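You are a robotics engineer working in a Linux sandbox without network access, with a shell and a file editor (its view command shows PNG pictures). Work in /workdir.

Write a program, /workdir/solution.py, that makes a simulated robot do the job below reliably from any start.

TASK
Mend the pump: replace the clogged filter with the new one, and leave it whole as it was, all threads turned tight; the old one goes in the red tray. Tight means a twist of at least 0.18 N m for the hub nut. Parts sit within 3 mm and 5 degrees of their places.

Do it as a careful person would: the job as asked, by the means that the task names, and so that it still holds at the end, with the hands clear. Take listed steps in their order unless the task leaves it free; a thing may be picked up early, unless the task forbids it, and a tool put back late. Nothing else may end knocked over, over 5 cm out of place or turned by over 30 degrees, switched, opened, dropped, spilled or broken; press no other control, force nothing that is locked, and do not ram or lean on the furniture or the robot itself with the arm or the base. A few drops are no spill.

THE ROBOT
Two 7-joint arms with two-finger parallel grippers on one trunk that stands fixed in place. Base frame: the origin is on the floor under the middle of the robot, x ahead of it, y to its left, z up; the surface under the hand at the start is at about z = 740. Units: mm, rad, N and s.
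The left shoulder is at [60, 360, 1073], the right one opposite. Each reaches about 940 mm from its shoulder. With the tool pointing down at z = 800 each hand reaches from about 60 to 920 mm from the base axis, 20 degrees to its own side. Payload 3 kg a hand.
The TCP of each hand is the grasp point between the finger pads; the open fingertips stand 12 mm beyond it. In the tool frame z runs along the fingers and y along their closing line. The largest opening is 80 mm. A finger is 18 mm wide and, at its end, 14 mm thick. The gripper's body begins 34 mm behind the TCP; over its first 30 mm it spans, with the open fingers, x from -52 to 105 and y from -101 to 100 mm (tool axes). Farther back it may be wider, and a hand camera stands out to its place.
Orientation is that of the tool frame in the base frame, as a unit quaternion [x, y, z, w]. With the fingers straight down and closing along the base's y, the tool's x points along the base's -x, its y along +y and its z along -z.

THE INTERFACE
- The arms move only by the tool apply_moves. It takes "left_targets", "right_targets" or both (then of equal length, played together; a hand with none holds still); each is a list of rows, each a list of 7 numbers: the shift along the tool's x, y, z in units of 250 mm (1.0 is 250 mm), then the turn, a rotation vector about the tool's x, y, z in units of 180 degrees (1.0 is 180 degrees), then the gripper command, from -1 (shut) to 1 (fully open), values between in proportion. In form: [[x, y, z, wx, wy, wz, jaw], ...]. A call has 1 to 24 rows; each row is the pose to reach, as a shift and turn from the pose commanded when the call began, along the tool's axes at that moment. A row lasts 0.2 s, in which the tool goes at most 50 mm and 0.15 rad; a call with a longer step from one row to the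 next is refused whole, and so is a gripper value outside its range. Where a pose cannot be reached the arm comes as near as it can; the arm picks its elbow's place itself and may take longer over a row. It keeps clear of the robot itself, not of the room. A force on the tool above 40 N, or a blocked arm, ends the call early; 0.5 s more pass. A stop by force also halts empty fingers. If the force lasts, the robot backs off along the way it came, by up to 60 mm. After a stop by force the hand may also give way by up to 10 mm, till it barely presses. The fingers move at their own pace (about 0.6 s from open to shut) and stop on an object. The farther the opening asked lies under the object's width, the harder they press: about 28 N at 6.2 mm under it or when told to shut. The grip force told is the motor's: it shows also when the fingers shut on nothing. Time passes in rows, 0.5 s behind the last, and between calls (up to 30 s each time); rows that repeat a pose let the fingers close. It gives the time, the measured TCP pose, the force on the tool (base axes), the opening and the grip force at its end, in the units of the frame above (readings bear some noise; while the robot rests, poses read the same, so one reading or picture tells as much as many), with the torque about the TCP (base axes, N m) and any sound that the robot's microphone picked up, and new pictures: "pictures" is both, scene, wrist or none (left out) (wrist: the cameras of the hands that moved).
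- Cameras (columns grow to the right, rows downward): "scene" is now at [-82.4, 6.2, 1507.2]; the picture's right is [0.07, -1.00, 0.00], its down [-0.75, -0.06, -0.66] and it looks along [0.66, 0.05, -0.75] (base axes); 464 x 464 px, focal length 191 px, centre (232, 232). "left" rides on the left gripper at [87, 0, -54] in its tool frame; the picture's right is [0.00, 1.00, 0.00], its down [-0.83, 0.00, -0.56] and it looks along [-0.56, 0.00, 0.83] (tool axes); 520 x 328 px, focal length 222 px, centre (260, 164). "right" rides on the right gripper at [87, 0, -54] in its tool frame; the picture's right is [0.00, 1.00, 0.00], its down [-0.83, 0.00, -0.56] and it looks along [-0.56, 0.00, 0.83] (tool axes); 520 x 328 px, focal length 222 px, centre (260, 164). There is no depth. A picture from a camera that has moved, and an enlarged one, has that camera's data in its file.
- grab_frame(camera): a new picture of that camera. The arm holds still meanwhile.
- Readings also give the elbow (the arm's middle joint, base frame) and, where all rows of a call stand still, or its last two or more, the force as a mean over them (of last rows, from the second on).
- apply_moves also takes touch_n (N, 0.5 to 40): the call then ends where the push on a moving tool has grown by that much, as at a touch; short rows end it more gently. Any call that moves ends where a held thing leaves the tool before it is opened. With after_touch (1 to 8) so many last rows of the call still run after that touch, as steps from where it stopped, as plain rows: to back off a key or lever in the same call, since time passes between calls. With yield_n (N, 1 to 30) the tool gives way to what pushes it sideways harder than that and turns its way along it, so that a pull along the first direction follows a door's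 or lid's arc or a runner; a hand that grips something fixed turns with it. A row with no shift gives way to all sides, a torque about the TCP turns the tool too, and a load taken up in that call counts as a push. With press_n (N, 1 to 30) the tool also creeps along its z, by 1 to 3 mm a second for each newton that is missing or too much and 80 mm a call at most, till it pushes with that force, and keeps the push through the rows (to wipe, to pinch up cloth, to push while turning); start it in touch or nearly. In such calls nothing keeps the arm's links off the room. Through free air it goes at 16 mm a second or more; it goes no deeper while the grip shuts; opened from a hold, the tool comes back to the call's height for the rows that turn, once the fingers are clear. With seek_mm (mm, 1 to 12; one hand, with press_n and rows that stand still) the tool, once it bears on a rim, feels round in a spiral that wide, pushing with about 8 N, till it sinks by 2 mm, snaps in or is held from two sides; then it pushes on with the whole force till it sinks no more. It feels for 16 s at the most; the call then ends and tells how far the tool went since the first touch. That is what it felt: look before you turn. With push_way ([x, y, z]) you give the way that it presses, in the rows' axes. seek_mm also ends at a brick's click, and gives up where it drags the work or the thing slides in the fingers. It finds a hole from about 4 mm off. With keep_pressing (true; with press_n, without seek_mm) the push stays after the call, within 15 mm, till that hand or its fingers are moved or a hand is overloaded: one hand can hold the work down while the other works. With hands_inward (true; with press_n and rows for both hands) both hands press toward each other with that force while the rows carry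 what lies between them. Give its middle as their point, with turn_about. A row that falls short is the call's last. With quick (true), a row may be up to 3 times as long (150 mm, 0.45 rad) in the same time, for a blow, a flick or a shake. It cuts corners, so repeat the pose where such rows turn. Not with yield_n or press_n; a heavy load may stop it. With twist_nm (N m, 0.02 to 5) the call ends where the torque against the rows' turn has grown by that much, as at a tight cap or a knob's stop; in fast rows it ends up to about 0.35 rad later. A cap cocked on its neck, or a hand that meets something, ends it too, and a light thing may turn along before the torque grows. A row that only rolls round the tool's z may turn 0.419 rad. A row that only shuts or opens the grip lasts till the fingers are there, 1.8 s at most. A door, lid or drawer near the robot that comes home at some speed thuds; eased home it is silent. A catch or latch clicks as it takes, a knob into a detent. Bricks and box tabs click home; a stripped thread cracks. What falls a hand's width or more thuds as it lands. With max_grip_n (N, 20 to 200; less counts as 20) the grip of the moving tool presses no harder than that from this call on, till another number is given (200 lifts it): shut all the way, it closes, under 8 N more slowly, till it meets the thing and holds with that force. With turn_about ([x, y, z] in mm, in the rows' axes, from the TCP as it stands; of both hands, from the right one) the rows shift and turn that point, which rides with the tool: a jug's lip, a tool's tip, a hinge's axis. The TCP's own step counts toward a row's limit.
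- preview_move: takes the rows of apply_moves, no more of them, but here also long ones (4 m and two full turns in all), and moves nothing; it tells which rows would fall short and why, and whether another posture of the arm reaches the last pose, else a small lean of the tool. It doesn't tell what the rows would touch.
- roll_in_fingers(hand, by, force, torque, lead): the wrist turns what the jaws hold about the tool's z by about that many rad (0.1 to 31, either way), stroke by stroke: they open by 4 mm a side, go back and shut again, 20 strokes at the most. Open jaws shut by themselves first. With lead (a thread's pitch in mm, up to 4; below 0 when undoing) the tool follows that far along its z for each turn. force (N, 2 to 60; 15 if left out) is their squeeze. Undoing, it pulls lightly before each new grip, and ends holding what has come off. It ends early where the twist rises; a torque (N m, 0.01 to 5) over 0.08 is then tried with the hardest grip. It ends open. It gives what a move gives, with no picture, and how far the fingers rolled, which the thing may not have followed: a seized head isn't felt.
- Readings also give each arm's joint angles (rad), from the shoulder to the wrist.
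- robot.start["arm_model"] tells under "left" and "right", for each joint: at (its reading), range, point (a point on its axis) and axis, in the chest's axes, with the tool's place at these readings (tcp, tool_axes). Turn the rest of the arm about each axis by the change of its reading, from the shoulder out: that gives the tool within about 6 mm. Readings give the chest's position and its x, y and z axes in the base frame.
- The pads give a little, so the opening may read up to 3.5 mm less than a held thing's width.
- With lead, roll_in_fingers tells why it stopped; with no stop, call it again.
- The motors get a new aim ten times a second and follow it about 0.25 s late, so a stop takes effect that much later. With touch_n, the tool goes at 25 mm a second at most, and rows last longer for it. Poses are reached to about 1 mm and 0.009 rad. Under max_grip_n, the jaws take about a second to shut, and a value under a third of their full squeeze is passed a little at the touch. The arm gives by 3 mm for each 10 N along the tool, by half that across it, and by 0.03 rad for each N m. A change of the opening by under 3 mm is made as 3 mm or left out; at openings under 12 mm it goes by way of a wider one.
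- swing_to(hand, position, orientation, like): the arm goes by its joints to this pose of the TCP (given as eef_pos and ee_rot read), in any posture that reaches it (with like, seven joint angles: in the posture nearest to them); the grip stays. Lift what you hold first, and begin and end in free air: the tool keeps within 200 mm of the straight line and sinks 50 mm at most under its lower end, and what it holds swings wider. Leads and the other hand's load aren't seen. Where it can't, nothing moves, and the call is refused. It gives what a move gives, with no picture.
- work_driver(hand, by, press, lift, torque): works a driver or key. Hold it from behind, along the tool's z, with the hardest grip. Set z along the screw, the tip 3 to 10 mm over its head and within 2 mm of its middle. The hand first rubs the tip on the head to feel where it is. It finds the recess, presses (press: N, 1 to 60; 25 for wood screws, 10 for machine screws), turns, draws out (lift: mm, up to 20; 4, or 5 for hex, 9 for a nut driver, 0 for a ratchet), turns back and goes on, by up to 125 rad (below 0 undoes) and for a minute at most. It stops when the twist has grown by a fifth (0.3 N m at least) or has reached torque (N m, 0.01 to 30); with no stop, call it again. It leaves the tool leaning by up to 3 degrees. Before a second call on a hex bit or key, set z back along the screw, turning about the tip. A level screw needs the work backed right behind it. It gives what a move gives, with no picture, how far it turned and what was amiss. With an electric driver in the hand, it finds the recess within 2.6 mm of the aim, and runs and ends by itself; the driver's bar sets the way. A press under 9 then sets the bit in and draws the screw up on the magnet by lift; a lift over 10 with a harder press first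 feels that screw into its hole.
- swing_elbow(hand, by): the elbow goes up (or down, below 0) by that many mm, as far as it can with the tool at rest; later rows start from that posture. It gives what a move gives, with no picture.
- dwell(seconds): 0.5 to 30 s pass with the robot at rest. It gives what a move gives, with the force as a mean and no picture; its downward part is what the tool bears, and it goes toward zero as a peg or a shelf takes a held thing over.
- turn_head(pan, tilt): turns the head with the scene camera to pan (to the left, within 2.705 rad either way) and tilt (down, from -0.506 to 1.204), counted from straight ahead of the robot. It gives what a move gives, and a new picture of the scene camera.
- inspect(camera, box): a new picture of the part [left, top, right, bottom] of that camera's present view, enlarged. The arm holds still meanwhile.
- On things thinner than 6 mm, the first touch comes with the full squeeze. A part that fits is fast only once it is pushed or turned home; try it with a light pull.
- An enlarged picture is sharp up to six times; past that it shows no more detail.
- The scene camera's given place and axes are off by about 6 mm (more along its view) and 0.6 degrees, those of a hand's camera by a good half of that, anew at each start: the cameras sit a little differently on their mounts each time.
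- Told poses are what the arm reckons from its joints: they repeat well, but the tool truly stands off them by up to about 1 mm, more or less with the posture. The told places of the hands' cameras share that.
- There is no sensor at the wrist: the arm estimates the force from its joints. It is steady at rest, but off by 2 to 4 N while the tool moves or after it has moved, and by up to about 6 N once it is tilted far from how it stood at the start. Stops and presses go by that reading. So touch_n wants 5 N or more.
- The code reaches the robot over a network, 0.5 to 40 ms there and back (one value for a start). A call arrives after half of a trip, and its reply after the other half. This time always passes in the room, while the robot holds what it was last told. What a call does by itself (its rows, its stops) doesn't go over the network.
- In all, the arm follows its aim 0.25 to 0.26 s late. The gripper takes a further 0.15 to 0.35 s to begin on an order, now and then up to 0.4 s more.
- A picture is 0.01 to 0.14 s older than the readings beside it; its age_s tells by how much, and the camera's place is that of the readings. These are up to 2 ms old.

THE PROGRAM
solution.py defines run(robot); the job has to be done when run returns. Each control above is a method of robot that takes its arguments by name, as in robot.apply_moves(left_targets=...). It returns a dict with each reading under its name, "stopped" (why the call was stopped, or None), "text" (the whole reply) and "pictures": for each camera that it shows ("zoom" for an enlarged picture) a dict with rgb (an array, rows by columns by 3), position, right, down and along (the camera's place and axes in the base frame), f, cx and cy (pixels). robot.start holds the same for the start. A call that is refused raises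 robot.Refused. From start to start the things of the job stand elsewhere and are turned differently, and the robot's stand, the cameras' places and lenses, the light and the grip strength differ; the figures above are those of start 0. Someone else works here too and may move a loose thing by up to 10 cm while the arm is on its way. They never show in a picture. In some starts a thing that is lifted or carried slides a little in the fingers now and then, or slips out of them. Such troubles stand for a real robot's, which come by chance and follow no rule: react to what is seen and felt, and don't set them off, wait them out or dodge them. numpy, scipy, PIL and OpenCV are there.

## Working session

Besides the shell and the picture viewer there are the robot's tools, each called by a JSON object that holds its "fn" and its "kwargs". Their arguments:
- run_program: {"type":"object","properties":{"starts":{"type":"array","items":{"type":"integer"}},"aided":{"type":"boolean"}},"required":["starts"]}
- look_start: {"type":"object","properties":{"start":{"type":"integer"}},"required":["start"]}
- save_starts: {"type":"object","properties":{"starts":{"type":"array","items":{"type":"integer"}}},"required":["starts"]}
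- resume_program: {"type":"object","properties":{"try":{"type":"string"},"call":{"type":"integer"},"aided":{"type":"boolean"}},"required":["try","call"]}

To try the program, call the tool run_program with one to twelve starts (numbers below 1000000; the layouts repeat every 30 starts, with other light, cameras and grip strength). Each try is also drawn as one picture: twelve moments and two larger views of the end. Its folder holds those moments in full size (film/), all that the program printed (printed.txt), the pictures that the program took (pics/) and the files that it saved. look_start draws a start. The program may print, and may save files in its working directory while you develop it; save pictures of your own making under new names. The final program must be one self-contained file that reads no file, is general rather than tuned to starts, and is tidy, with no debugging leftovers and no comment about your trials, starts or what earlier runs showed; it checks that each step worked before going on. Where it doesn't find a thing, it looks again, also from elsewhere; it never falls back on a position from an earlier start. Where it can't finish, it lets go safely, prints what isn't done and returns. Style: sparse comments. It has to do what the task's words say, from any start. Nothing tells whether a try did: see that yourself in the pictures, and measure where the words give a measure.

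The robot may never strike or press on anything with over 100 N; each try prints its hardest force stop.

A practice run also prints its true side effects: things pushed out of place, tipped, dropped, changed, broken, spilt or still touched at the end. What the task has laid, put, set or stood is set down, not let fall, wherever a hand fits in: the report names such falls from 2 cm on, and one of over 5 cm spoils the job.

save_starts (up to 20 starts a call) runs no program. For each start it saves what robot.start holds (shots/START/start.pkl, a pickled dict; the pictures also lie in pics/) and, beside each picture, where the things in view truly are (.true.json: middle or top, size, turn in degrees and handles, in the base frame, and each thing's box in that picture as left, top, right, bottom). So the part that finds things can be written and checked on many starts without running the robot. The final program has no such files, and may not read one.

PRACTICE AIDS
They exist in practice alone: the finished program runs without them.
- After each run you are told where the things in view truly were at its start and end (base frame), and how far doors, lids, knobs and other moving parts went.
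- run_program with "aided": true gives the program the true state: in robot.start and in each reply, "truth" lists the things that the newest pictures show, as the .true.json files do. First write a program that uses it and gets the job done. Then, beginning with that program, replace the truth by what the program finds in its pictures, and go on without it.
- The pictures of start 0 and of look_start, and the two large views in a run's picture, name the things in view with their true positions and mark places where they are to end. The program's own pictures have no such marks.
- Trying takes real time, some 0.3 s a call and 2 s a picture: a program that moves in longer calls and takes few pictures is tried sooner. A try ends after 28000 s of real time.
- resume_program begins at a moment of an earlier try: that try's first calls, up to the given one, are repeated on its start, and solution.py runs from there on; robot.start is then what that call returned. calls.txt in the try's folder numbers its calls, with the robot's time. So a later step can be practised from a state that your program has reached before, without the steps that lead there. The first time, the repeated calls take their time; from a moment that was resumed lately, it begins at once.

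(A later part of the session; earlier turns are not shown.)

```bash
cd /workdir && ls && wc -l src/*.py && cat build.py && cat dev.py
```

```text
__pycache__
build.py
dev.py
drops.py
e1.py
e2.py
ed.py
exp_reasm.py
keep
lg.sh
lib.py
meas.py
meas2.py
mkexp.py
mont.py
ortho.py
ov.py
pics
rep.py
ribs.pkl
runs
shots
sm.sh
snaps.py
solution.py
src
start0
t.png
t1.py
t2.py
t3.py
t4.py
t5.py
t6.py
t7.py
tab.py
tf.py
tf2.py
tf3.py
tf4.py
tf5.py
tf6.py
tif.py
tn.py
tn2.py
tp.py
tq.py
tq2.py
trib.py
trib2.py
ttray.py
ttray2.py
tv.py
tw.py
  521 src/a_vision.py
  266 src/b_motion.py
  602 src/c_job.py
 1389 total
import sys,re
src=''.join(open(f'/workdir/src/{n}.py').read() for n in('a_vision','b_motion','c_job'))
if sys.argv[1:2]==['final']:
    src=''.join(l for l in src.splitlines(True) if not l.lstrip().startswith('note('))
else:
    extra=f",replay='{sys.argv[1]}',upto={sys.argv[2]}" if len(sys.argv)>2 else ''
    import os; extra+=os.environ.get('X','')
    src=src.replace('def run(robot):','def job_run(robot):')+f'''

import sys,time; sys.path.insert(0,'/workdir')
from dev import Proxy,note
def run(robot):
    p=Proxy(robot{extra})
    try: job_run(p)
    finally: print('calls',p.n,'wall',round(time.time()-p.t0))
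'''
open('/workdir/solution.py','w').write(src)
import sys,time,pickle,os,traceback,numpy as np
np.set_printoptions(precision=2,suppress=True,linewidth=200)
LOG=[None]
def note(*a):
    if LOG[0]: print('  #',*a,file=LOG[0],flush=True)
SHORT={'hub nut':'N','blue spray arm':'A','new filter':'F','clogged filter':'O','dishwasher pump':'P','red tray':'T','spare part board':'B','pump leaflet':'L'}
class Proxy:
    def __init__(s,robot,replay=None,upto=0,calls=1200,wall=3000,drop=None,salt=0):
        s.r=robot; s.Refused=robot.Refused; s.n=0; s.t0=time.time(); s.calls=calls; s.wall=wall; s.upto=upto; s.truth={}
        LOG[0]=open('log.txt','w'); s.out=open('replies.pkl','wb')
        s.old=open(f'/workdir/runs/{replay}/replies.pkl','rb') if replay else None
        s.start=pickle.load(s.old)[1] if replay else robot.start
        s.drop=drop or {}; s.rng=np.random.default_rng(int(s.start['pictures']['scene']['rgb'].sum())+salt); s.frames=[]; s.left=None
        pickle.dump(('start',s.start),s.out); s.hand='right'; s.changes(s.start)
    def changes(s,r):
        o=[]
        for t in r.get('truth') or []:
            if t['name'] not in SHORT: continue
            v=f"{SHORT[t['name']]}{[int(c) for c in t['centre']]} y{t.get('yaw',0):.0f} t{t.get('tilt',0)} f{t['foot_top_z'][0]:.0f}".replace(', ',',')
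            if s.truth.get(t['name'])!=v: s.truth[t['name']]=v; o.append(v)
        if o: print('  TRUE',' '.join(o),file=LOG[0],flush=True)
    def inject(s,kw):
        f=sys._getframe()
        while f and f.f_code.co_name!='deliver': f=f.f_back
        if not f or f.f_locals.get('_')!=0: return False
        part=f.f_locals['part']; key=[k for k in kw if k.endswith('targets')][0]; rows=kw[key]
        if not any(f is g for g in s.frames):
            s.frames.append(f); s.left=int(s.rng.integers(3,62)) if s.rng.random()<s.drop.get(part.name,0) else None
        if s.left is None or rows[0][6]!=-1: return False
        if s.left>=len(rows): s.left-=len(rows); return False
        k=s.left; s.left=None
        rows=(rows+[rows[-1]]*4)[:min(k+4,24)]
        kw[key]=rows[:k]+[r[:6]+[(part.width+9)/40-1] for r in rows[k:]]
        note('DROP',part.name); return True
    def __getattr__(s,name):
        def f(**kw):
            s.n+=1
            if s.n>s.calls or time.time()-s.t0>s.wall: raise RuntimeError('budget')
            if s.n<=s.upto:
                nm,r=pickle.load(s.old); assert nm==name,(s.n,nm,name)
            else:
                hit=name=='apply_moves' and s.drop and s.inject(kw)
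                r=getattr(s.r,name)(**kw)
                if hit: r=dict(r,stopped='the held thing left the tool (injected)')
            pickle.dump((name,r),s.out); s.out.flush()
            if 'left_targets' in kw or kw.get('camera')=='left' or kw.get('hand')=='left': s.hand='left'
            elif 'right_targets' in kw or kw.get('camera')=='right' or kw.get('hand')=='right': s.hand='right'
            h=s.hand; st=[x.name for x in traceback.extract_stack()[:-1] if x.filename.endswith('solution.py') and x.name not in('run','call','play','<lambda>','<genexpr>','deliver','move','job_run')]
            rows=kw.get(h+'_targets'); opt={k:v for k,v in kw.items() if not k.endswith('targets') and k!='camera'}
            ex=[f'{k}={v}' for k,v in r.items() if not k.startswith(('left_','right_','chest','head','text','pictures','truth','time_s','stopped','left joints','right joints','stops so far'))]
            if name in('grab_frame','inspect'): print(s.n,name,kw.get('camera'),'>'.join(st[-3:]),file=LOG[0],flush=True)
            else: print(s.n,r.get('time_s'),'>'.join(st[-3:]),h[0],len(rows) if rows else name,opt or '',r.get(h+'_eef_pos'),'q3,7',r[h+'_joint angles'][2],r[h+'_joint angles'][6],'F',r.get(h+'_contact_force'),'Tz',r[h+'_wrist_torque'][2],'g',r.get(h+'_finger_gap'),(r.get('stopped') or '')[:60],*[e[:200] for e in ex],file=LOG[0],flush=True)
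            s.changes(r)
            return r
        return f
```

```bash
cd /workdir && cat src/c_job.py
```

```text
TIGHT = 0.18
STROKE = 4.8
LEAD = PITCH * STROKE / (2 * np.pi)


class Job:
    def __init__(self, robot):
        self.rig = Rig(robot)
        self.left, self.right = Hand(self.rig, "left"), Hand(self.rig, "right")
        self.places = {}

    def steps(self):
        return [("find the pump", self.survey),
                ("take the hub nut off", self.remove_nut),
                ("take the spray arm off", self.remove_arm),
                ("put the clogged filter in the red tray", self.remove_filter),
                ("fit the new filter", self.fit_filter),
                ("put the spray arm back", self.fit_arm),
                ("screw the hub nut on tight", self.fit_nut),
                ("take the hands clear", self.right.rest)]

    # Looking

    def vantages(self, hand, near, hints):
        """Takes the hand to ever wider viewpoints; yields the view, the point aimed at and the reach round it."""
        def aims():
            if near is not None:
                yield near, 900, 60
                yield near, 1000, 170
            for hint in hints():
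                yield hint, 960, 130
            for x, y in ((550, 0), (550, 300), (400, 150), (700, 150), (400, 400), (700, 400), (400, -100)):
                yield np.array([x, y * hand.sign, 0.0]), 1020, 200

        for aim, z, reach in aims():
            yield hand.look_from(hand.viewpoint(aim, max(z, hand.clear_height), (reach - 60) / 2)), aim, reach

    def identify(self, hand, view, part, guess, loose):
        if part is not PUMP and hand.at_spindle(guess):
            pose = on_spindle(view, part, upright(at_height(hand.pump.pos, guess.pos[2]), guess.yaw))
            if pose:
                return pose
        return recognise(view, part, guess, loose)

    def identify_nut(self, hand, view, guess):
        """The pose of a nut that has gone astray, however it lies; or None. The leaflet shows nuts too."""
        if not hand.may_fetch(guess.pos) or guess.pos[2] > TABLE + 30 and off_pump(guess.pos, hand.pump) > 0:
            return None
        if guess.pos[2] < TABLE + 10 and dark_lumps(view, guess.pos, 20, TABLE + 13):
            for roll in (0.0, 0.8, 1.6, -0.8):
                yaw = hand.bearing(guess.pos) - roll * hand.sign
                hand.unwind()
                near = hand.look_from(upright(at_height(guess.pos - 90 * heading(yaw), hand.clear_height), yaw))
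                for lump in dark_lumps(near, guess.pos, 35, TABLE + 13):
                    pose = lie_of_nut(hand.close_up(near, lump), lump)
                    if pose:
                        return pose
        return self.identify(hand, view, NUT, guess, True)

    def find_arm_on_edge(self, hand, view, aim, reach):
        bar, _ = blue_bar(view, aim, reach + 60)
        if bar is None or not hand.may_fetch(bar.pos):
            return None
        hand.unwind()
        return arm_on_edge(hand.look_from(hand.easiest(bar, np.pi).raised(hand.clear_height - bar.pos[2])), bar.pos)

    def hints(self, hand, part, foot):
        """Where the scene camera shows things like this part."""
        middle = np.array([480.0, 100.0 * hand.sign])
        return [guess.pos for guess in spot(self.rig.overview(), part, middle, 480, foot, 3)]

    def find(self, hand, part, near, feet, loose):
        for view, aim, reach in self.vantages(hand, near, lambda: self.hints(hand, part, feet[0])):
            for foot in feet:
                for guess in spot(view, part, aim, reach, foot):
                    if part is NUT:
                        pose = self.identify_nut(hand, view, guess)
                    else:
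                        pose = self.identify(hand, view, part, guess, loose)
                    if pose:
                        return pose
            pose = part is ARM and self.find_arm_on_edge(hand, view, aim, reach)
            if pose:
                return pose
        raise Trouble(f"the {part.name} is not to be found")

    def find_astray(self, hand, part, near):
        """Finds a part that is not where it was left; a toppled one is turned upright."""
        for _ in range(6):
            hand.set_gap(80)
            pose = self.find(hand, part, near, TABLE + np.arange(3.0, 130.0, 14.0), True)
            if pose.tilt < 1:
                return pose
            near = self.tip_nut(hand, pose) if part is NUT else self.tip_arm(hand, pose)
        raise Trouble(f"the {part.name} does not come upright")

    def find_tray(self, hand, near):
        """The tray's middle, measured from right above it. A filter in the fingers would hide it."""
        def hints():
            hint = spot_tray(self.rig.overview(), np.array([560.0, -250.0]), 450)
            return [] if hint is None else [hint]

        hand.set_gap(80)
        for view, aim, reach in self.vantages(hand, near, hints):
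            rough = spot_tray(view, aim, reach + 60)
            tray = None if rough is None else spot_tray(hand.look_from(hand.over(rough, 930)), rough, 45)
            if tray is not None:
                note("tray", rough, tray)
                return tray
        raise Trouble("the red tray is not to be found")

    def calibrate(self, hand, near):
        """Measures the pump and the hand camera's mount together. Gives the views that it took."""
        for first, aim, reach in self.vantages(hand, near, lambda: self.hints(hand, PUMP, TABLE + GASKET_HEIGHT)):
            rough, views = sight_pump(first, aim, reach), []
            if rough is None:
                continue
            for roll, height, ahead, pitch in ((-1.6, 170, 0, 0), (-0.8, 110, -70, 0), (0, 95, 0, 0),
                                               (0.8, 150, 20, 0.3), (1.6, 100, 0, 0)):
                pose = upright(at_height(rough.pos, TABLE + GASKET_HEIGHT + height),
                               hand.wrist_middle(rough.pos) - roll * hand.sign)
                hand.travel(pose.nudged(np.array([ahead, 0, 0, 0, pitch, 0])))
                views.append(hand.look())
            measured = measure_pump(views, rough.pos)
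            if measured:
                hand.pump, hand.mount = measured
                for view in views:
                    view.camera = view.camera.nudged(hand.mount)
                return views
        raise Trouble("the pump is not to be found")

    def watch_pump(self, hand, view):
        """Measures the pump anew. Tells whether it still stands where it stood."""
        before = hand.pump
        seen = recognise(view, PUMP, before, least=0.25)
        note("pump", seen and seen.pos)
        hand.pump = seen or self.find(hand, PUMP, before.pos, [before.pos[2]], False).turned_to(before.yaw)
        return seen is not None and flat_distance(seen.pos, before.pos) < 4

    def look_at_pump(self, hand, yaw):
        for _ in range(4):
            hand.travel(hand.pump.raised(95).turned_to(yaw))
            view = hand.look()
            if self.watch_pump(hand, view):
                return view
        raise Trouble("the pump does not stand still")

    def watch_load(self, hand, view):
        """Measures the part in the fingers anew. Tells whether it sits as it sat."""
        before = hand.held
        seen = in_fingers(view, hand.part, hand.pose, before)
        note("load", seen and (seen.pos, np.degrees(rotvec(seen.rot)), seen is before))
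        hand.held = seen or before
        return hand.held is before

    def seated(self, hand, part, foot):
        """Looks, from several sides if need be, whether the part is down at this height over the gasket."""
        hand.set_gap(80)
        for roll in (0.0, 0.9, -0.9):
            view = self.look_at_pump(hand, hand.bearing(hand.pump.pos) + roll)
            seen = on_spindle(view, part, hand.pump.raised(foot))
            note("SEATED", part.name, seen and (seen.pos - hand.pump.raised(foot).pos, np.degrees([seen.tilt, wrap(seen.yaw - hand.pump.yaw, part.period or ANY_TURN)])))
            if seen and np.linalg.norm(seen.pos - hand.pump.raised(foot).pos) < 2.2:
                return part is not ARM or abs(wrap(seen.yaw - hand.pump.yaw, np.pi)) < 0.07
        return False

    # Handling

    def grip(self, hand, part, pose):
        """Grips a part that lies at this pose. Tells whether it sits well in the fingers."""
        grasp = hand.grasp(part, pose)
        hand.set_gap(part.width + 22)
        hand.travel(Pose(pose.along(part.height + 18).pos, grasp.rot))
        hand.feel(grasp)
        held = hand.pose.inverse() @ pose
        held.pos[1] = 0
        if np.linalg.norm(hand.pose.pos - grasp.pos) < 3.5 and hand.shut(part.width):
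            hand.held = held if hand.at_spindle(pose) else in_fingers(hand.look(), part, hand.pose, held)
            note("grip", part.name, held.pos, hand.held and (hand.held.pos, np.degrees(rotvec(hand.held.rot))))
            if hand.held and np.linalg.norm(hand.held.pos - held.pos) < 4:
                hand.part = part
                return True
        self.let_go(hand, part)
        return False

    def take_clear(self, hand, part, pose, choice):
        """Takes a part that is hard to get at to a free place, by a makeshift hold. Gives where it then lies."""
        if part is ARM:
            width = 26.5
            holds = [pose.nudged(np.array([x, 0, 14, 0, 0, yaw]))
                     for x, yaw in product((-125, -80, 80, 125), (0, np.pi))]
        else:
            width = part.width
            holds = [pose.along(part.hold + 2).turned_to(yaw).pitched(pitch)
                     for yaw, pitch in product(np.arange(12) * np.pi / 6, (0, 0.6))]

        def cost(hold):
            roll = abs(wrap(hold.yaw - hand.wrist_middle(hold.pos)))
            awkward = roll + 3 * hold.tilt + 0.04 * flat_distance(hold.pos, pose.pos)
            return hand.overlap(hold, part is NUT) + awkward if roll < 2.8 else np.inf

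        hand.set_gap(width + 14)
        grasp = sorted(holds, key=cost)[choice % len(holds)]
        note("CLEAR", part.name, grasp.pos, np.degrees([grasp.yaw, grasp.tilt]), np.sort([cost(hold) for hold in holds])[:4])
        hand.travel(grasp.along((hand.clear_height - grasp.pos[2]) / grasp.axis[2]))
        hand.feel(grasp)
        if np.linalg.norm(hand.pose.pos - grasp.pos) < 7 and hand.shut(width):
            hand.part, hand.held = part, hand.pose.inverse() @ pose
            with suppress(Slip):
                self.lift(hand)
                self.park(hand, self.free_place(hand, []))
                return self.places[part]
        hand.open(width + 14)
        hand.go(hand.pose.along(45), 15.0)
        return pose

    def let_go(self, hand, part):
        hand.open(part.width + 16)
        hand.go(hand.pose.along(45))

    def pick(self, hand, part, pose, loose=False):
        """Takes hold of a part that was last seen at this pose."""
        misses, choice = 0, 0
        for _ in range(9):
            hand.set_gap(part.width + 22)
            above = hand.easiest(upright(pose.pos, pose.yaw), np.pi if part is ARM else ANY_TURN)
            if hand.at_spindle(pose):
                view = self.look_at_pump(hand, above.yaw)
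            else:
                hand.travel(above.raised(hand.clear_height - pose.pos[2]))
                hand.unwind()
                if not hand.overlap(above.raised(part.height + 45), part is NUT):
                    hand.travel(above.raised(part.height + 50))
                view = hand.look()
            seen = self.identify(hand, view, part, pose, loose)
            note("pick", part.name, pose.pos, seen and (seen.pos, np.degrees([seen.tilt, seen.yaw])))
            if seen is None:
                pose, loose = self.find_astray(hand, part, pose.pos), True
            elif flat_distance(seen.pos, pose.pos) > 10:
                pose = seen
            elif not hand.at_spindle(seen) and (misses > 1 or hand.overlap(hand.grasp(part, seen), part is NUT) > 2):
                pose, misses, choice = self.take_clear(hand, part, seen, choice), 0, choice + 1
            elif self.grip(hand, part, seen):
                return
            else:
                pose, misses = seen, misses + 1
        raise Trouble(f"the {part.name} cannot be gripped")

    def pick_off_pump(self, hand, part, foot):
        hand.set_gap(part.width + 22)
        self.look_at_pump(hand, hand.easiest(hand.pump, part.period or ANY_TURN).yaw)
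        if not self.grip(hand, part, hand.pump.raised(foot)):
            self.pick(hand, part, hand.pump.raised(foot))

    def deliver(self, hand, action):
        """Lifts the gripped part and takes it where it belongs, fetching it again if it slips."""
        part = hand.part
        for _ in range(5):
            try:
                self.lift(hand)
                return action()
            except Slip:
                note("SLIP", part.name, hand.pose.pos)
                hand.open(80)
                self.pick(hand, part, self.find_astray(hand, part, hand.pose.pos), True)
        raise Trouble(f"the {part.name} keeps slipping")

    def lift(self, hand):
        if hand.at_spindle(hand.load):
            hand.go(hand.pose.raised(max(hand.pump.pos[2] + STUD_TOP + 12 - hand.load.pos[2], 5)), 6.0)
        else:
            hand.go(hand.pose.raised(20), 8.0)

    def carry(self, hand, goal):
        """Takes the part in the fingers to this pose, up to turns that do not show. Gives the hand's pose."""
        tool = (goal if hand.part is ARM else hand.easiest_for_load(goal)) @ hand.held.inverse()
        hand.travel(tool)
        return tool

    def lower(self, hand, tool, foot, force=7.0):
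        """Lowers the part under this pose till it touches, at most a little past this height.

        Gives what is still missing.
        """
        hand.feel(tool.raised(foot - 2.5 - (tool @ hand.held).pos[2]), force)
        return hand.load.pos[2] - foot

    def set_down(self, hand, goal):
        """Tells whether the part found level ground at this pose; if not, it stays in the fingers."""
        part = hand.part
        self.carry(hand, goal.raised(38))
        if not self.watch_load(hand, hand.look()):
            self.carry(hand, goal.raised(38))
        if self.lower(hand, hand.pose, goal.pos[2]) > 5:
            hand.go(hand.pose.raised(30))
            return False
        self.places[part] = hand.load
        self.let_go(hand, part)
        return True

    def free_place(self, hand, taken, roomy=False):
        """A place on the table for the part in the fingers; the nut leaves the best one to the spray arm."""
        taken = taken + [pose.pos for part, pose in self.places.items() if part is not hand.part]
        for _ in range(2):
            search = partial(bare_place, self.rig.overview(), hand.pump, hand.shoulder)
            place = search(0, 130, taken) if roomy else search(280, 65, taken)
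            if hand.part is not ARM and not roomy:
                kept = [place.pos + k * heading(place.yaw) for k in range(-140, 141, 35)] if place else []
                place = search(0, 65, taken + kept)
            if place:
                return place
            hand.travel(upright((520, 400 * hand.sign, 1000)))
        raise Trouble("there is no free place on the table")

    def park(self, hand, place):
        part, taken = hand.part, []
        for _ in range(3):
            if self.set_down(hand, hand.easiest_for_load(place)):
                if not recognise(hand.look(), part, self.places[part]):
                    note("PARKED NOT SEEN")
                    self.places[part] = self.find_astray(hand, part, place.pos)
                hand.unwind()
                return
            taken.append(place.pos)
            place = self.free_place(hand, taken)
        raise Trouble(f"the {part.name} cannot be set down")

    def discard(self, hand, tray):
        """Sets the clogged filter into the tray, or on the table if it meets the rim."""
        if not self.set_down(hand, upright(tray).raised(4)):
            note("RIM", hand.load.pos)
            self.park(hand, self.free_place(hand, [], True))

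    def thread_on(self, hand, yaw, ledge):
        """Lowers the part's bore over the spindle, past the ledge at this height over the gasket."""
        for _ in range(4):
            self.carry(hand, hand.pump.raised(STUD_TOP + 14).turned_to(yaw))
            view = hand.look()
            self.watch_load(hand, view)
            if not self.watch_pump(hand, view):
                continue
            tool = self.carry(hand, hand.pump.raised(STUD_TOP + 6).turned_to(yaw))
            foot = hand.pump.pos[2] + ledge - 5
            if self.lower(hand, tool, foot) > 3 and self.lower(hand, tool, foot, 15) > 3:
                note("SEEK", hand.load.pos)
                hand.play(hand.still(3), press_n=9, seek_mm=2.5)
            note("threaded", hand.load.pos)
            if hand.load.pos[2] - foot < 3:
                return
            self.lift(hand)
        raise Trouble(f"the {hand.part.name} does not go onto the spindle")

    def push_filter_on(self, hand):
        """The palm would meet the stud before the filter is home, so the fingertips push it the last bit."""
        self.thread_on(hand, hand.pump.yaw, COLLAR_TOP)
        hand.feel(hand.pose.raised(hand.pump.pos[2] + STUD_TOP - PALM + 3 - hand.pose.pos[2]), 28)
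        above = upright(at_height(hand.pump.pos, hand.load.pos[2] + NEW.height + FINGERTIP + 12), hand.pose.yaw)
        hand.open(NEW.width + 12)
        hand.go(above)
        hand.open(31)
        home = hand.pump.raised(FILTER_SEAT + NEW.height + FINGERTIP).turned_to(above.yaw)
        # The arm's give turns the depth asked into a push of about 2 N for each mm.
        for depth in (6, 12):
            hand.feel(home.raised(-depth), 32)
            note("pressed", hand.pose.pos - home.pos, hand.reading("contact_force"))
            missing = hand.pose.pos[2] - home.pos[2]
            hand.go(hand.pose.raised(30), 6.0)
            if missing < 1.5:
                break

    def lay_arm_on(self, hand):
        self.thread_on(hand, hand.easiest_for_load(hand.pump).yaw, SHOULDER)
        self.lower(hand, hand.pose, hand.pump.pos[2] + COLLAR_TOP)
        self.let_go(hand, ARM)

    def tip_arm(self, hand, pose):
        """Pushes a spray arm that stands on its edge over onto its underside. Gives about where it then lies."""
        along = np.arctan2(pose.rot[1, 0], pose.rot[0, 0])
        astride = hand.easiest(upright(at_height(pose.along(-13).pos, TABLE + 26 + FINGERTIP), along), np.pi)
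        hand.travel(astride.raised(25))
        hand.feel(astride)
        # On a level way, the pad's friction would keep the arm from tipping.
        hand.feel(Pose(astride.pos - 34 * pose.axis + 24 * UP, astride.rot))
        hand.go(hand.pose.raised(30), 8.0)
        return pose.along(-20).pos

    def mount(self, hand, part, pose, foot, action):
        """Puts a part on the spindle, and again if it is not seen at its seat."""
        for attempt in range(3):
            self.pick(hand, part, pose, part is NEW or attempt > 0)
            self.deliver(hand, lambda: action(hand))
            if self.seated(hand, part, foot):
                return
            pose = self.find_astray(hand, part, hand.pump.pos)
        raise Trouble(f"the {part.name} does not come to its seat")

    # The nut

    def tip_nut(self, hand, pose):
        """Sets a toppled nut down with the hand leaning, so that it tips a quarter turn. Gives about where."""
        middle = pose.along(NUT.height / 2).pos
        if pose.tilt < 2.4:
            grasp = upright(middle, np.arctan2(-pose.axis[1], -pose.axis[0])).along(6)
        else:
            grasp = hand.easiest(upright(middle), ANY_TURN).pitched(-0.35).along(7)
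        hand.set_gap(NUT.width + 22)
        hand.unwind()
        hand.travel(grasp.along(35))
        hand.feel(grasp)
        if hand.shut(NUT.width):
            hand.part, hand.held = NUT, upright(-23 * UP)
            with suppress(Slip):
                self.lift(hand)
                place = upright(self.free_place(hand, [], True).pos, np.pi)
                hand.travel(place.raised(hand.clear_height - TABLE))
                hand.travel(place.raised(50).pitched(0.87))
                hand.feel(place.raised(17).pitched(0.87))
        near = hand.pose.pos
        self.let_go(hand, NUT)
        hand.unwind()
        return near

    def at_nut(self, hand, foot, roll):
        return hand.pump.raised(foot + NUT.hold).turned_to(hand.wrist_middle(hand.pump.pos) + roll)

    def reach_nut(self, hand, foot, roll):
        hand.set_gap(NUT.width + 16)
        self.look_at_pump(hand, self.at_nut(hand, foot, roll).yaw)
        hand.go(self.at_nut(hand, foot + 22, roll))
        hand.feel(self.at_nut(hand, foot, roll))

    def grip_nut(self, hand, foot, roll):
        """Takes a new grip on the nut on its stud, with the wrist at this roll from its middle."""
        back = roll - wrap(hand.pose.yaw - hand.wrist_middle(hand.pump.pos))
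        if abs(back) > 0.15:
            hand.open(NUT.width + 13)
            hand.roll(back)
        for _ in range(3):
            hand.play([hand.row(self.at_nut(hand, foot, roll))])
            if hand.shut(NUT.width):
                return
            self.let_go(hand, NUT)
            self.reach_nut(hand, foot, roll)
        raise Trouble("the hub nut cannot be gripped")

    def unscrew(self, hand):
        """Undoes the nut till it follows a light pull, and ends holding it."""
        foot = SHOULDER
        self.reach_nut(hand, foot, -STROKE / 2)
        for stroke in range(14):
            self.grip_nut(hand, foot, -STROKE / 2)
            hand.roll(STROKE, LEAD)
            foot = min(foot + LEAD, THREAD_START)
            if stroke >= 6:
                start = hand.pose
                hand.move(start.raised(2.8), 2.0)
                note("pull", stroke, hand.pose.pos[2] - start.pos[2], hand.reading("contact_force"))
                if hand.pose.pos[2] - start.pos[2] > 1.1 and hand.move(start.raised(6), 1.5, touch_n=7):
                    hand.part, hand.held = NUT, upright(-NUT.hold * UP)
                    return
        raise Trouble("the hub nut does not come off")

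    def screw_on(self, hand):
        """Runs the nut down in long strokes, slowly where its seat is near, and tightens it."""
        foot, unloaded = THREAD_START, []
        for _ in range(16):
            self.grip_nut(hand, foot, STROKE / 2)
            unloaded.append(hand.twist)
            if foot - SHOULDER > LEAD:
                free = hand.roll(-STROKE, -LEAD, twist_nm=0.35)
            else:
                free = all(hand.roll(-STROKE / 2, 0, 0.13, twist_nm=0.25) for _ in range(2))
            foot = max(foot - LEAD, SHOULDER)
            if free:
                unloaded.append(hand.twist)
            elif self.tighten(hand, foot, np.median(unloaded)):
                return
        raise Trouble("the hub nut does not get tight")

    def tighten(self, hand, foot, unloaded):
        """Turns on in small steps to about twice the twist that counts as tight.

        The reading drifts, so the twist must also be felt to fall away when the fingers open.
        """
        self.grip_nut(hand, foot, 0.7)
        twists = [0.0] * 4
        for step in range(36):
            hand.roll(-0.04)
            twists.append(hand.twist - unloaded)
            note("twist", step, round(twists[-1], 2), round(unloaded, 2), hand.gap)
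            if np.mean(twists[-4:]) > 1.8 * TIGHT or np.mean(twists[-2:]) > 2.5 * TIGHT:
                loaded = hand.twist
                hand.open(NUT.width + 13)
                note("TIGHT", np.array(twists[-4:]), round(loaded - hand.twist, 2))
                if loaded - hand.twist > 1.3 * TIGHT:
                    return True
                hand.shut(NUT.width)
                twists = [0.0] * 4
            elif step >= 15 and np.mean(np.sort(twists)[-3:]) < 1.2 * TIGHT:
                break
        return False

    # The steps

    def survey(self):
        self.left.rest()
        self.right.rest()
        views = self.calibrate(self.right, None)
        seat = with_blades(views[0], self.right.pump.raised(COLLAR_TOP))
        arm, _, _ = fit(views, ARM.outlines[:1], seat, (0, 0, 0, 0, 0, 0.1))
        self.right.pump = self.right.pump.turned_to(arm.yaw)
        note("blades", np.degrees(arm.yaw))

    def remove_nut(self):
        hand = self.right
        self.unscrew(hand)
        place = self.free_place(hand, [])
        self.deliver(hand, lambda: self.park(hand, place))

    def remove_arm(self):
        hand = self.right
        self.pick_off_pump(hand, ARM, COLLAR_TOP)
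        place = self.free_place(hand, [])
        self.deliver(hand, lambda: self.park(hand, place))

    def remove_filter(self):
        hand = self.right
        tray = self.find_tray(hand, None)
        hand.unwind()
        self.pick_off_pump(hand, OLD, FILTER_SEAT)
        # The stud keeps the fingers high on the collar; eased up a little, the filter gives a deeper hold.
        with suppress(Slip):
            hand.go(hand.pose.raised(12), 3.0)
        hand.open(OLD.width + 22)
        self.pick(hand, OLD, hand.pump.raised(FILTER_SEAT + 6))
        for _ in range(4):
            self.deliver(hand, lambda: self.discard(hand, tray))
            old = self.places[OLD]
            old = recognise(hand.look(), OLD, old, True) or self.find_astray(hand, OLD, old.pos)
            tray = self.find_tray(hand, tray)
            note("IN TRAY", old.pos - tray, np.degrees(old.tilt))
            if flat_distance(old.pos, tray) < 30 and old.pos[2] < TABLE + 14:
                hand.rest()
                hand.unwind()
                return
            self.pick(hand, OLD, old, True)
        raise Trouble("the clogged filter does not stay in the tray")

    def fit_filter(self):
        hand = self.left
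        hand.pump = self.right.pump
        self.calibrate(hand, hand.pump.pos)
        hand.pump = hand.pump.turned_to(self.right.pump.yaw)
        self.mount(hand, NEW, self.find(hand, NEW, None, [TABLE + 8], True), FILTER_SEAT, self.push_filter_on)
        hand.rest()

    def fit_arm(self):
        self.mount(self.right, ARM, self.places[ARM], COLLAR_TOP, self.lay_arm_on)

    def fit_nut(self):
        hand = self.right
        for attempt in range(3):
            if attempt:
                self.remove_nut()
            self.pick(hand, NUT, self.places[NUT])
            self.deliver(hand, lambda: self.thread_on(hand, 0, STUD_TOP))
            hand.open(NUT.width + 13)
            self.screw_on(hand)
            self.let_go(hand, NUT)
            if self.seated(hand, NUT, SHOULDER):
                return
        raise Trouble("the hub nut does not come to its seat")

    def give_up(self):
        """Sets down what the hands hold, and takes them clear."""
        troubles = (Trouble, self.rig.robot.Refused)
        for hand in (self.left, self.right):
            with suppress(*troubles):
                if hand.part:
                    self.lift(hand)
                    self.park(hand, self.free_place(hand, []))
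            with suppress(*troubles):
                if hand.part:
                    self.lower(hand, hand.pose, TABLE)
            with suppress(*troubles):
                hand.open(hand.gap + 16)
                hand.rest()


def run(robot):
    job = Job(robot)
    steps = job.steps()
    for index, (_, step) in enumerate(steps):
        try:
            step()
        except (Trouble, robot.Refused) as trouble:
            job.give_up()
            print(f"Stopped: {trouble}. Not done: {'; '.join(name for name, _ in steps[index:])}.")
            return
    print("The pump is mended.")
```

```bash
cd /workdir && cat src/b_motion.py
```

```text
PALM, FINGERTIP = 34.0, 12.0
ANY_TURN = 0.01
# The underside of the gripper's body and of its camera.
GRIPPER = np.array([(x, y, PALM) for x in range(-105, 53, 12) for y in range(-100, 101, 10) if min(abs(x), abs(y)) < 35])


class Trouble(Exception):
    """The job cannot go on."""


class Slip(Trouble):
    """The part has left the fingers."""


class OutOfReach(Trouble):
    """The arm has fallen short of a pose."""


class Rig:
    """The robot, with its latest readings and its scene camera."""

    def __init__(self, robot):
        self.robot = robot
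        self.readings = dict(robot.start)
        self.hue = View(robot.start["pictures"]["scene"]).hue
        self.box = None

    def call(self, control, **arguments):
        reply = getattr(self.robot, control)(**arguments)
        self.readings.update(reply)
        return reply

    def overview(self):
        """An enlarged picture of the table."""
        if self.box is None:
            view = View(self.call("turn_head", pan=0.0, tilt=0.85)["pictures"]["scene"])
            corners = view.pixels(np.array([(x, y, TABLE) for x in (220, 900) for y in (-620, 620)], float))
            size = view.rgb.shape[1::-1]
            self.box = [int(edge) for edge in (*np.maximum(corners.min(0), 0), *np.minimum(corners.max(0), size))]
        return View(self.call("inspect", camera="scene", box=self.box)["pictures"]["zoom"], hue=self.hue)


class Hand:
    """One arm. Its poses have z up along the fingers, so that upright means pointing down."""

    def __init__(self, rig, side):
        self.rig, self.side = rig, side
        self.sign = 1 if side == "left" else -1
        self.shoulder = np.array([60.0, 360.0 * self.sign, 1073.0])
        self.hue = View(rig.robot.start["pictures"][side]).hue
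        self.mount = np.zeros(6)
        self.jaw = 1.0
        self.pump = None
        self.part = None
        self.held = None

    def reading(self, name):
        return self.rig.readings[f"{self.side}_{name}"]

    @property
    def pose(self):
        rot = Rotation.from_quat(self.reading("ee_rot")).as_matrix()
        return Pose(np.array(self.reading("eef_pos"), float), rot @ DOWN)

    @property
    def gap(self):
        return self.reading("finger_gap")

    @property
    def twist(self):
        return self.reading("wrist_torque")[2]

    @property
    def lost_hold(self):
        return "left the tool" in (self.rig.readings["stopped"] or "")

    @property
    def load(self):
        """The pose of the part in the fingers."""
        return self.pose @ self.held

    @property
    def clear_height(self):
        """From this height on, the fingers and what they hold pass over the pump."""
        return TABLE + GASKET_HEIGHT + STUD_TOP + 15 + max(-self.held.pos[2] if self.part else 0, 12)

    def at_spindle(self, pose):
        return flat_distance(pose.pos, self.pump.pos) < 10

    def may_fetch(self, point):
        """Whether the point is within reach and short of the leaflet, whose pictures look like the parts."""
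        return point[0] < self.pump.pos[0] + 130 and flat_distance(point, self.shoulder) < 790

    def bearing(self, point):
        return float(np.arctan2(point[1] - self.shoulder[1], point[0] - self.shoulder[0]))

    def wrist_middle(self, point):
        """The yaw at which the wrist stands in the middle of its range."""
        return self.bearing(point) - 0.87 * self.sign

    def easiest(self, pose, period):
        """Of the poses that differ by turns of this period, one that suits the wrist and spares the pump."""
        easy = self.bearing(pose.pos) - 0.3 * self.sign
        nearest = easy + wrap(pose.yaw - easy, period)
        if self.at_spindle(pose):
            return pose.turned_to(nearest)

        def merit(yaw):
            body = pose.pos + GRIPPER @ turn(UP * yaw).T
            return min(off_pump(body, self.pump).min(), 15) - 6 * abs(yaw - easy)

        turns = max(period, 0.25) * np.arange(-6, 7)
        return pose.turned_to(max(nearest + turns[abs(turns) < 1.6], key=merit))

    def easiest_for_load(self, goal):
        """Of the poses that look alike for the part in the fingers, one that suits the hand."""
        tool = goal @ self.held.inverse()
        return goal.turned_to(goal.yaw + self.easiest(tool, self.part.period or ANY_TURN).yaw - tool.yaw)

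    def grasp(self, part, pose):
        """The hand's pose for the usual grip; on the spindle, the palm has to stay over the stud."""
        hold = part.hold
        if self.at_spindle(pose):
            hold = max(hold, self.pump.pos[2] + STUD_TOP - PALM + 1.5 - pose.pos[2])
        return self.easiest(pose.along(hold), np.pi if part is ARM else ANY_TURN)

    def overlap(self, pose, blades):
        """How deep the gripper would reach into the pump, its spindle and, if they count, the blades."""
        sides = np.outer((-1, 1), 20 * (self.jaw + 1) + np.array([0, 10, 20]))
        points = np.vstack([GRIPPER, *product((-12, 0, 12), sides.flat, [-FINGERTIP])]) @ pose.rot.T + pose.pos
        x, y, z = ((points - self.pump.pos) @ self.pump.rot).T
        depths = [np.minimum(-off_pump(points, self.pump), -z), np.minimum(22 - np.hypot(x, y), STUD_TOP - z),
                  np.min([150 - abs(x), 18 - abs(y), SHOULDER - z], axis=0) * blades]
        return np.maximum(np.max(depths, axis=1), 0).sum()

    def over(self, point, z):
        return upright(at_height(point, z), self.bearing(point))

    def viewpoint(self, aim, z, back):
        """A pose to look at this point from: within reach, and short of what stands behind the pump."""
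        way = heading(self.bearing(aim))
        limit = self.pump.pos[0] + 60 if self.pump else 620
        back = max(back, flat_distance(aim, self.shoulder) - 750, (aim[0] - limit) / max(way[0], 0.3))
        return self.over(aim - back * way, z)

    def look(self):
        return View(self.rig.call("grab_frame", camera=self.side)["pictures"][self.side], self.mount, self.hue)

    def look_from(self, pose):
        """The view from this pose, or from as near to it as the arm gets."""
        with suppress(OutOfReach):
            self.travel(pose)
        return self.look()

    def close_up(self, view, point):
        """An enlarged picture of what lies round this point of the present view."""
        size = np.array(view.rgb.shape[1::-1])
        middle = np.clip(view.pixels(point), 40, size - 40)
        box = [int(edge) for edge in (*(middle - 40), *(middle + 40))]
        return View(self.rig.call("inspect", camera=self.side, box=box)["pictures"]["zoom"], self.mount, self.hue)

    def row(self, pose):
        change = self.pose.inverse() @ pose
        return [*(DOWN @ change.pos / 250), *(DOWN @ rotvec(change.rot) / np.pi), self.jaw]

    def still(self, count=1):
        return [[0.0] * 6 + [self.jaw]] * count

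    def play(self, rows, **options):
        """Tells whether the rows ran to their end."""
        rows = [[float(number) for number in row] for row in rows]
        reply = self.rig.call("apply_moves", **{f"{self.side}_targets": rows}, **options)
        if self.part and (self.lost_hold or self.gap < 12):
            name, self.part = self.part.name, None
            raise Slip(f"the {name} has slipped")
        if any("out of reach" in key for key in reply):
            raise OutOfReach("a pose is out of reach")
        return not reply["stopped"]

    def way_to(self, goal, step):
        """Poses on the straight way to the goal, never winding the wrist past its ends."""
        ends = []
        for pose in (self.pose, goal):
            middle = self.wrist_middle(pose.pos)
            ends.append(np.array([*pose.pos, *rotvec(lean(pose.axis)), middle + wrap(pose.yaw - middle)]))
        way = ends[1] - ends[0]
        turning = np.linalg.norm(way[3:6]) + abs(way[6])
        count = int(max(np.linalg.norm(way[:3]) / step, turning / 0.14)) + 1
        stages = [ends[0] + way * min(k / count, 1) for k in range(1, count + 2)]
        return [Pose(stage[:3], turn(stage[3:6]) @ turn(UP * stage[6])) for stage in stages]

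    def move(self, goal, step=45.0, **options):
        """Tells whether the hand got to the goal."""
        for _ in range(8):
            poses = self.way_to(goal, step)
            last = len(poses) <= 22
            if not self.play([self.row(pose) for pose in (poses if last else poses[:18])], **options):
                return False
            if last:
                return True
        return False

    def go(self, goal, step=45.0):
        """A stop before the hand has left its place, or for a lost hold, is worth one more try."""
        start = self.pose
        if self.move(goal, step):
            return
        harmless = self.lost_hold or np.linalg.norm(self.pose.pos - start.pos) < 2
        if not (harmless and self.move(goal, step)):
            raise Trouble(f"the {self.side} hand is blocked")

    def travel(self, goal):
        """Goes to a pose by a way that clears the pump."""
        start, clear = self.pose, self.clear_height
        if flat_distance(start.pos, goal.pos) > 15 or np.linalg.norm(rotvec(start.rot.T @ goal.rot)) > 0.15:
            if start.pos[2] < clear - 5:
                self.go(start.raised(clear - start.pos[2]))
            if goal.pos[2] < clear - 5:
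                self.go(goal.raised(clear - goal.pos[2]))
        self.go(goal, 15.0 if goal.pos[2] < clear - 5 else 45.0)

    def unwind(self):
        """Near the shoulder the first and third joints wind up against each other; this undoes it."""
        joints = self.reading("joint angles")
        if abs(joints[2]) < 0.55 or flat_distance(self.pose.pos, self.shoulder) > 560:
            return
        self.go(self.over(self.pose.pos, max(self.pose.pos[2], 950)))
        like = [-self.sign * self.bearing(self.pose.pos), joints[1] * np.cos(joints[2]), 0, joints[3], 0, joints[5], 0]
        with suppress(self.rig.robot.Refused):
            self.rig.call("swing_to", hand=self.side, position=self.reading("eef_pos"),
                          orientation=self.reading("ee_rot"), like=[float(angle) for angle in like])
        note("unwind", joints, self.reading("joint angles"))

    def feel(self, goal, force=7.0):
        """Goes slowly to a pose, or till it touches something."""
        for _ in range(3):
            start = self.pose
            if self.move(goal, 2.2, touch_n=force) or np.linalg.norm(self.pose.pos - start.pos) < 2:
                break

    def roll(self, angle, rise=0.0, pace=0.4, **options):
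        """Turns about the fingers' axis, anticlockwise from above. Tells whether it got there."""
        count = int(np.ceil(abs(angle) / pace))
        return self.play([[0, 0, -rise * k / count / 250, 0, 0, -angle * k / count / np.pi, self.jaw]
                          for k in range(1, count + 1)], **options)

    def set_gap(self, gap):
        """Sets the opening for the moves to come."""
        self.part = None
        self.jaw = min(gap / 40 - 1, 1.0)

    def open(self, gap):
        self.set_gap(gap)
        self.play(self.still())

    def shut(self, width):
        """Tells whether the fingers stopped at this width."""
        self.jaw = -1.0
        self.play(self.still())
        return abs(self.gap - width + 1) < 4

    def rest(self):
        self.set_gap(80)
        self.travel(upright((480, 400 * self.sign, 1040)))
```

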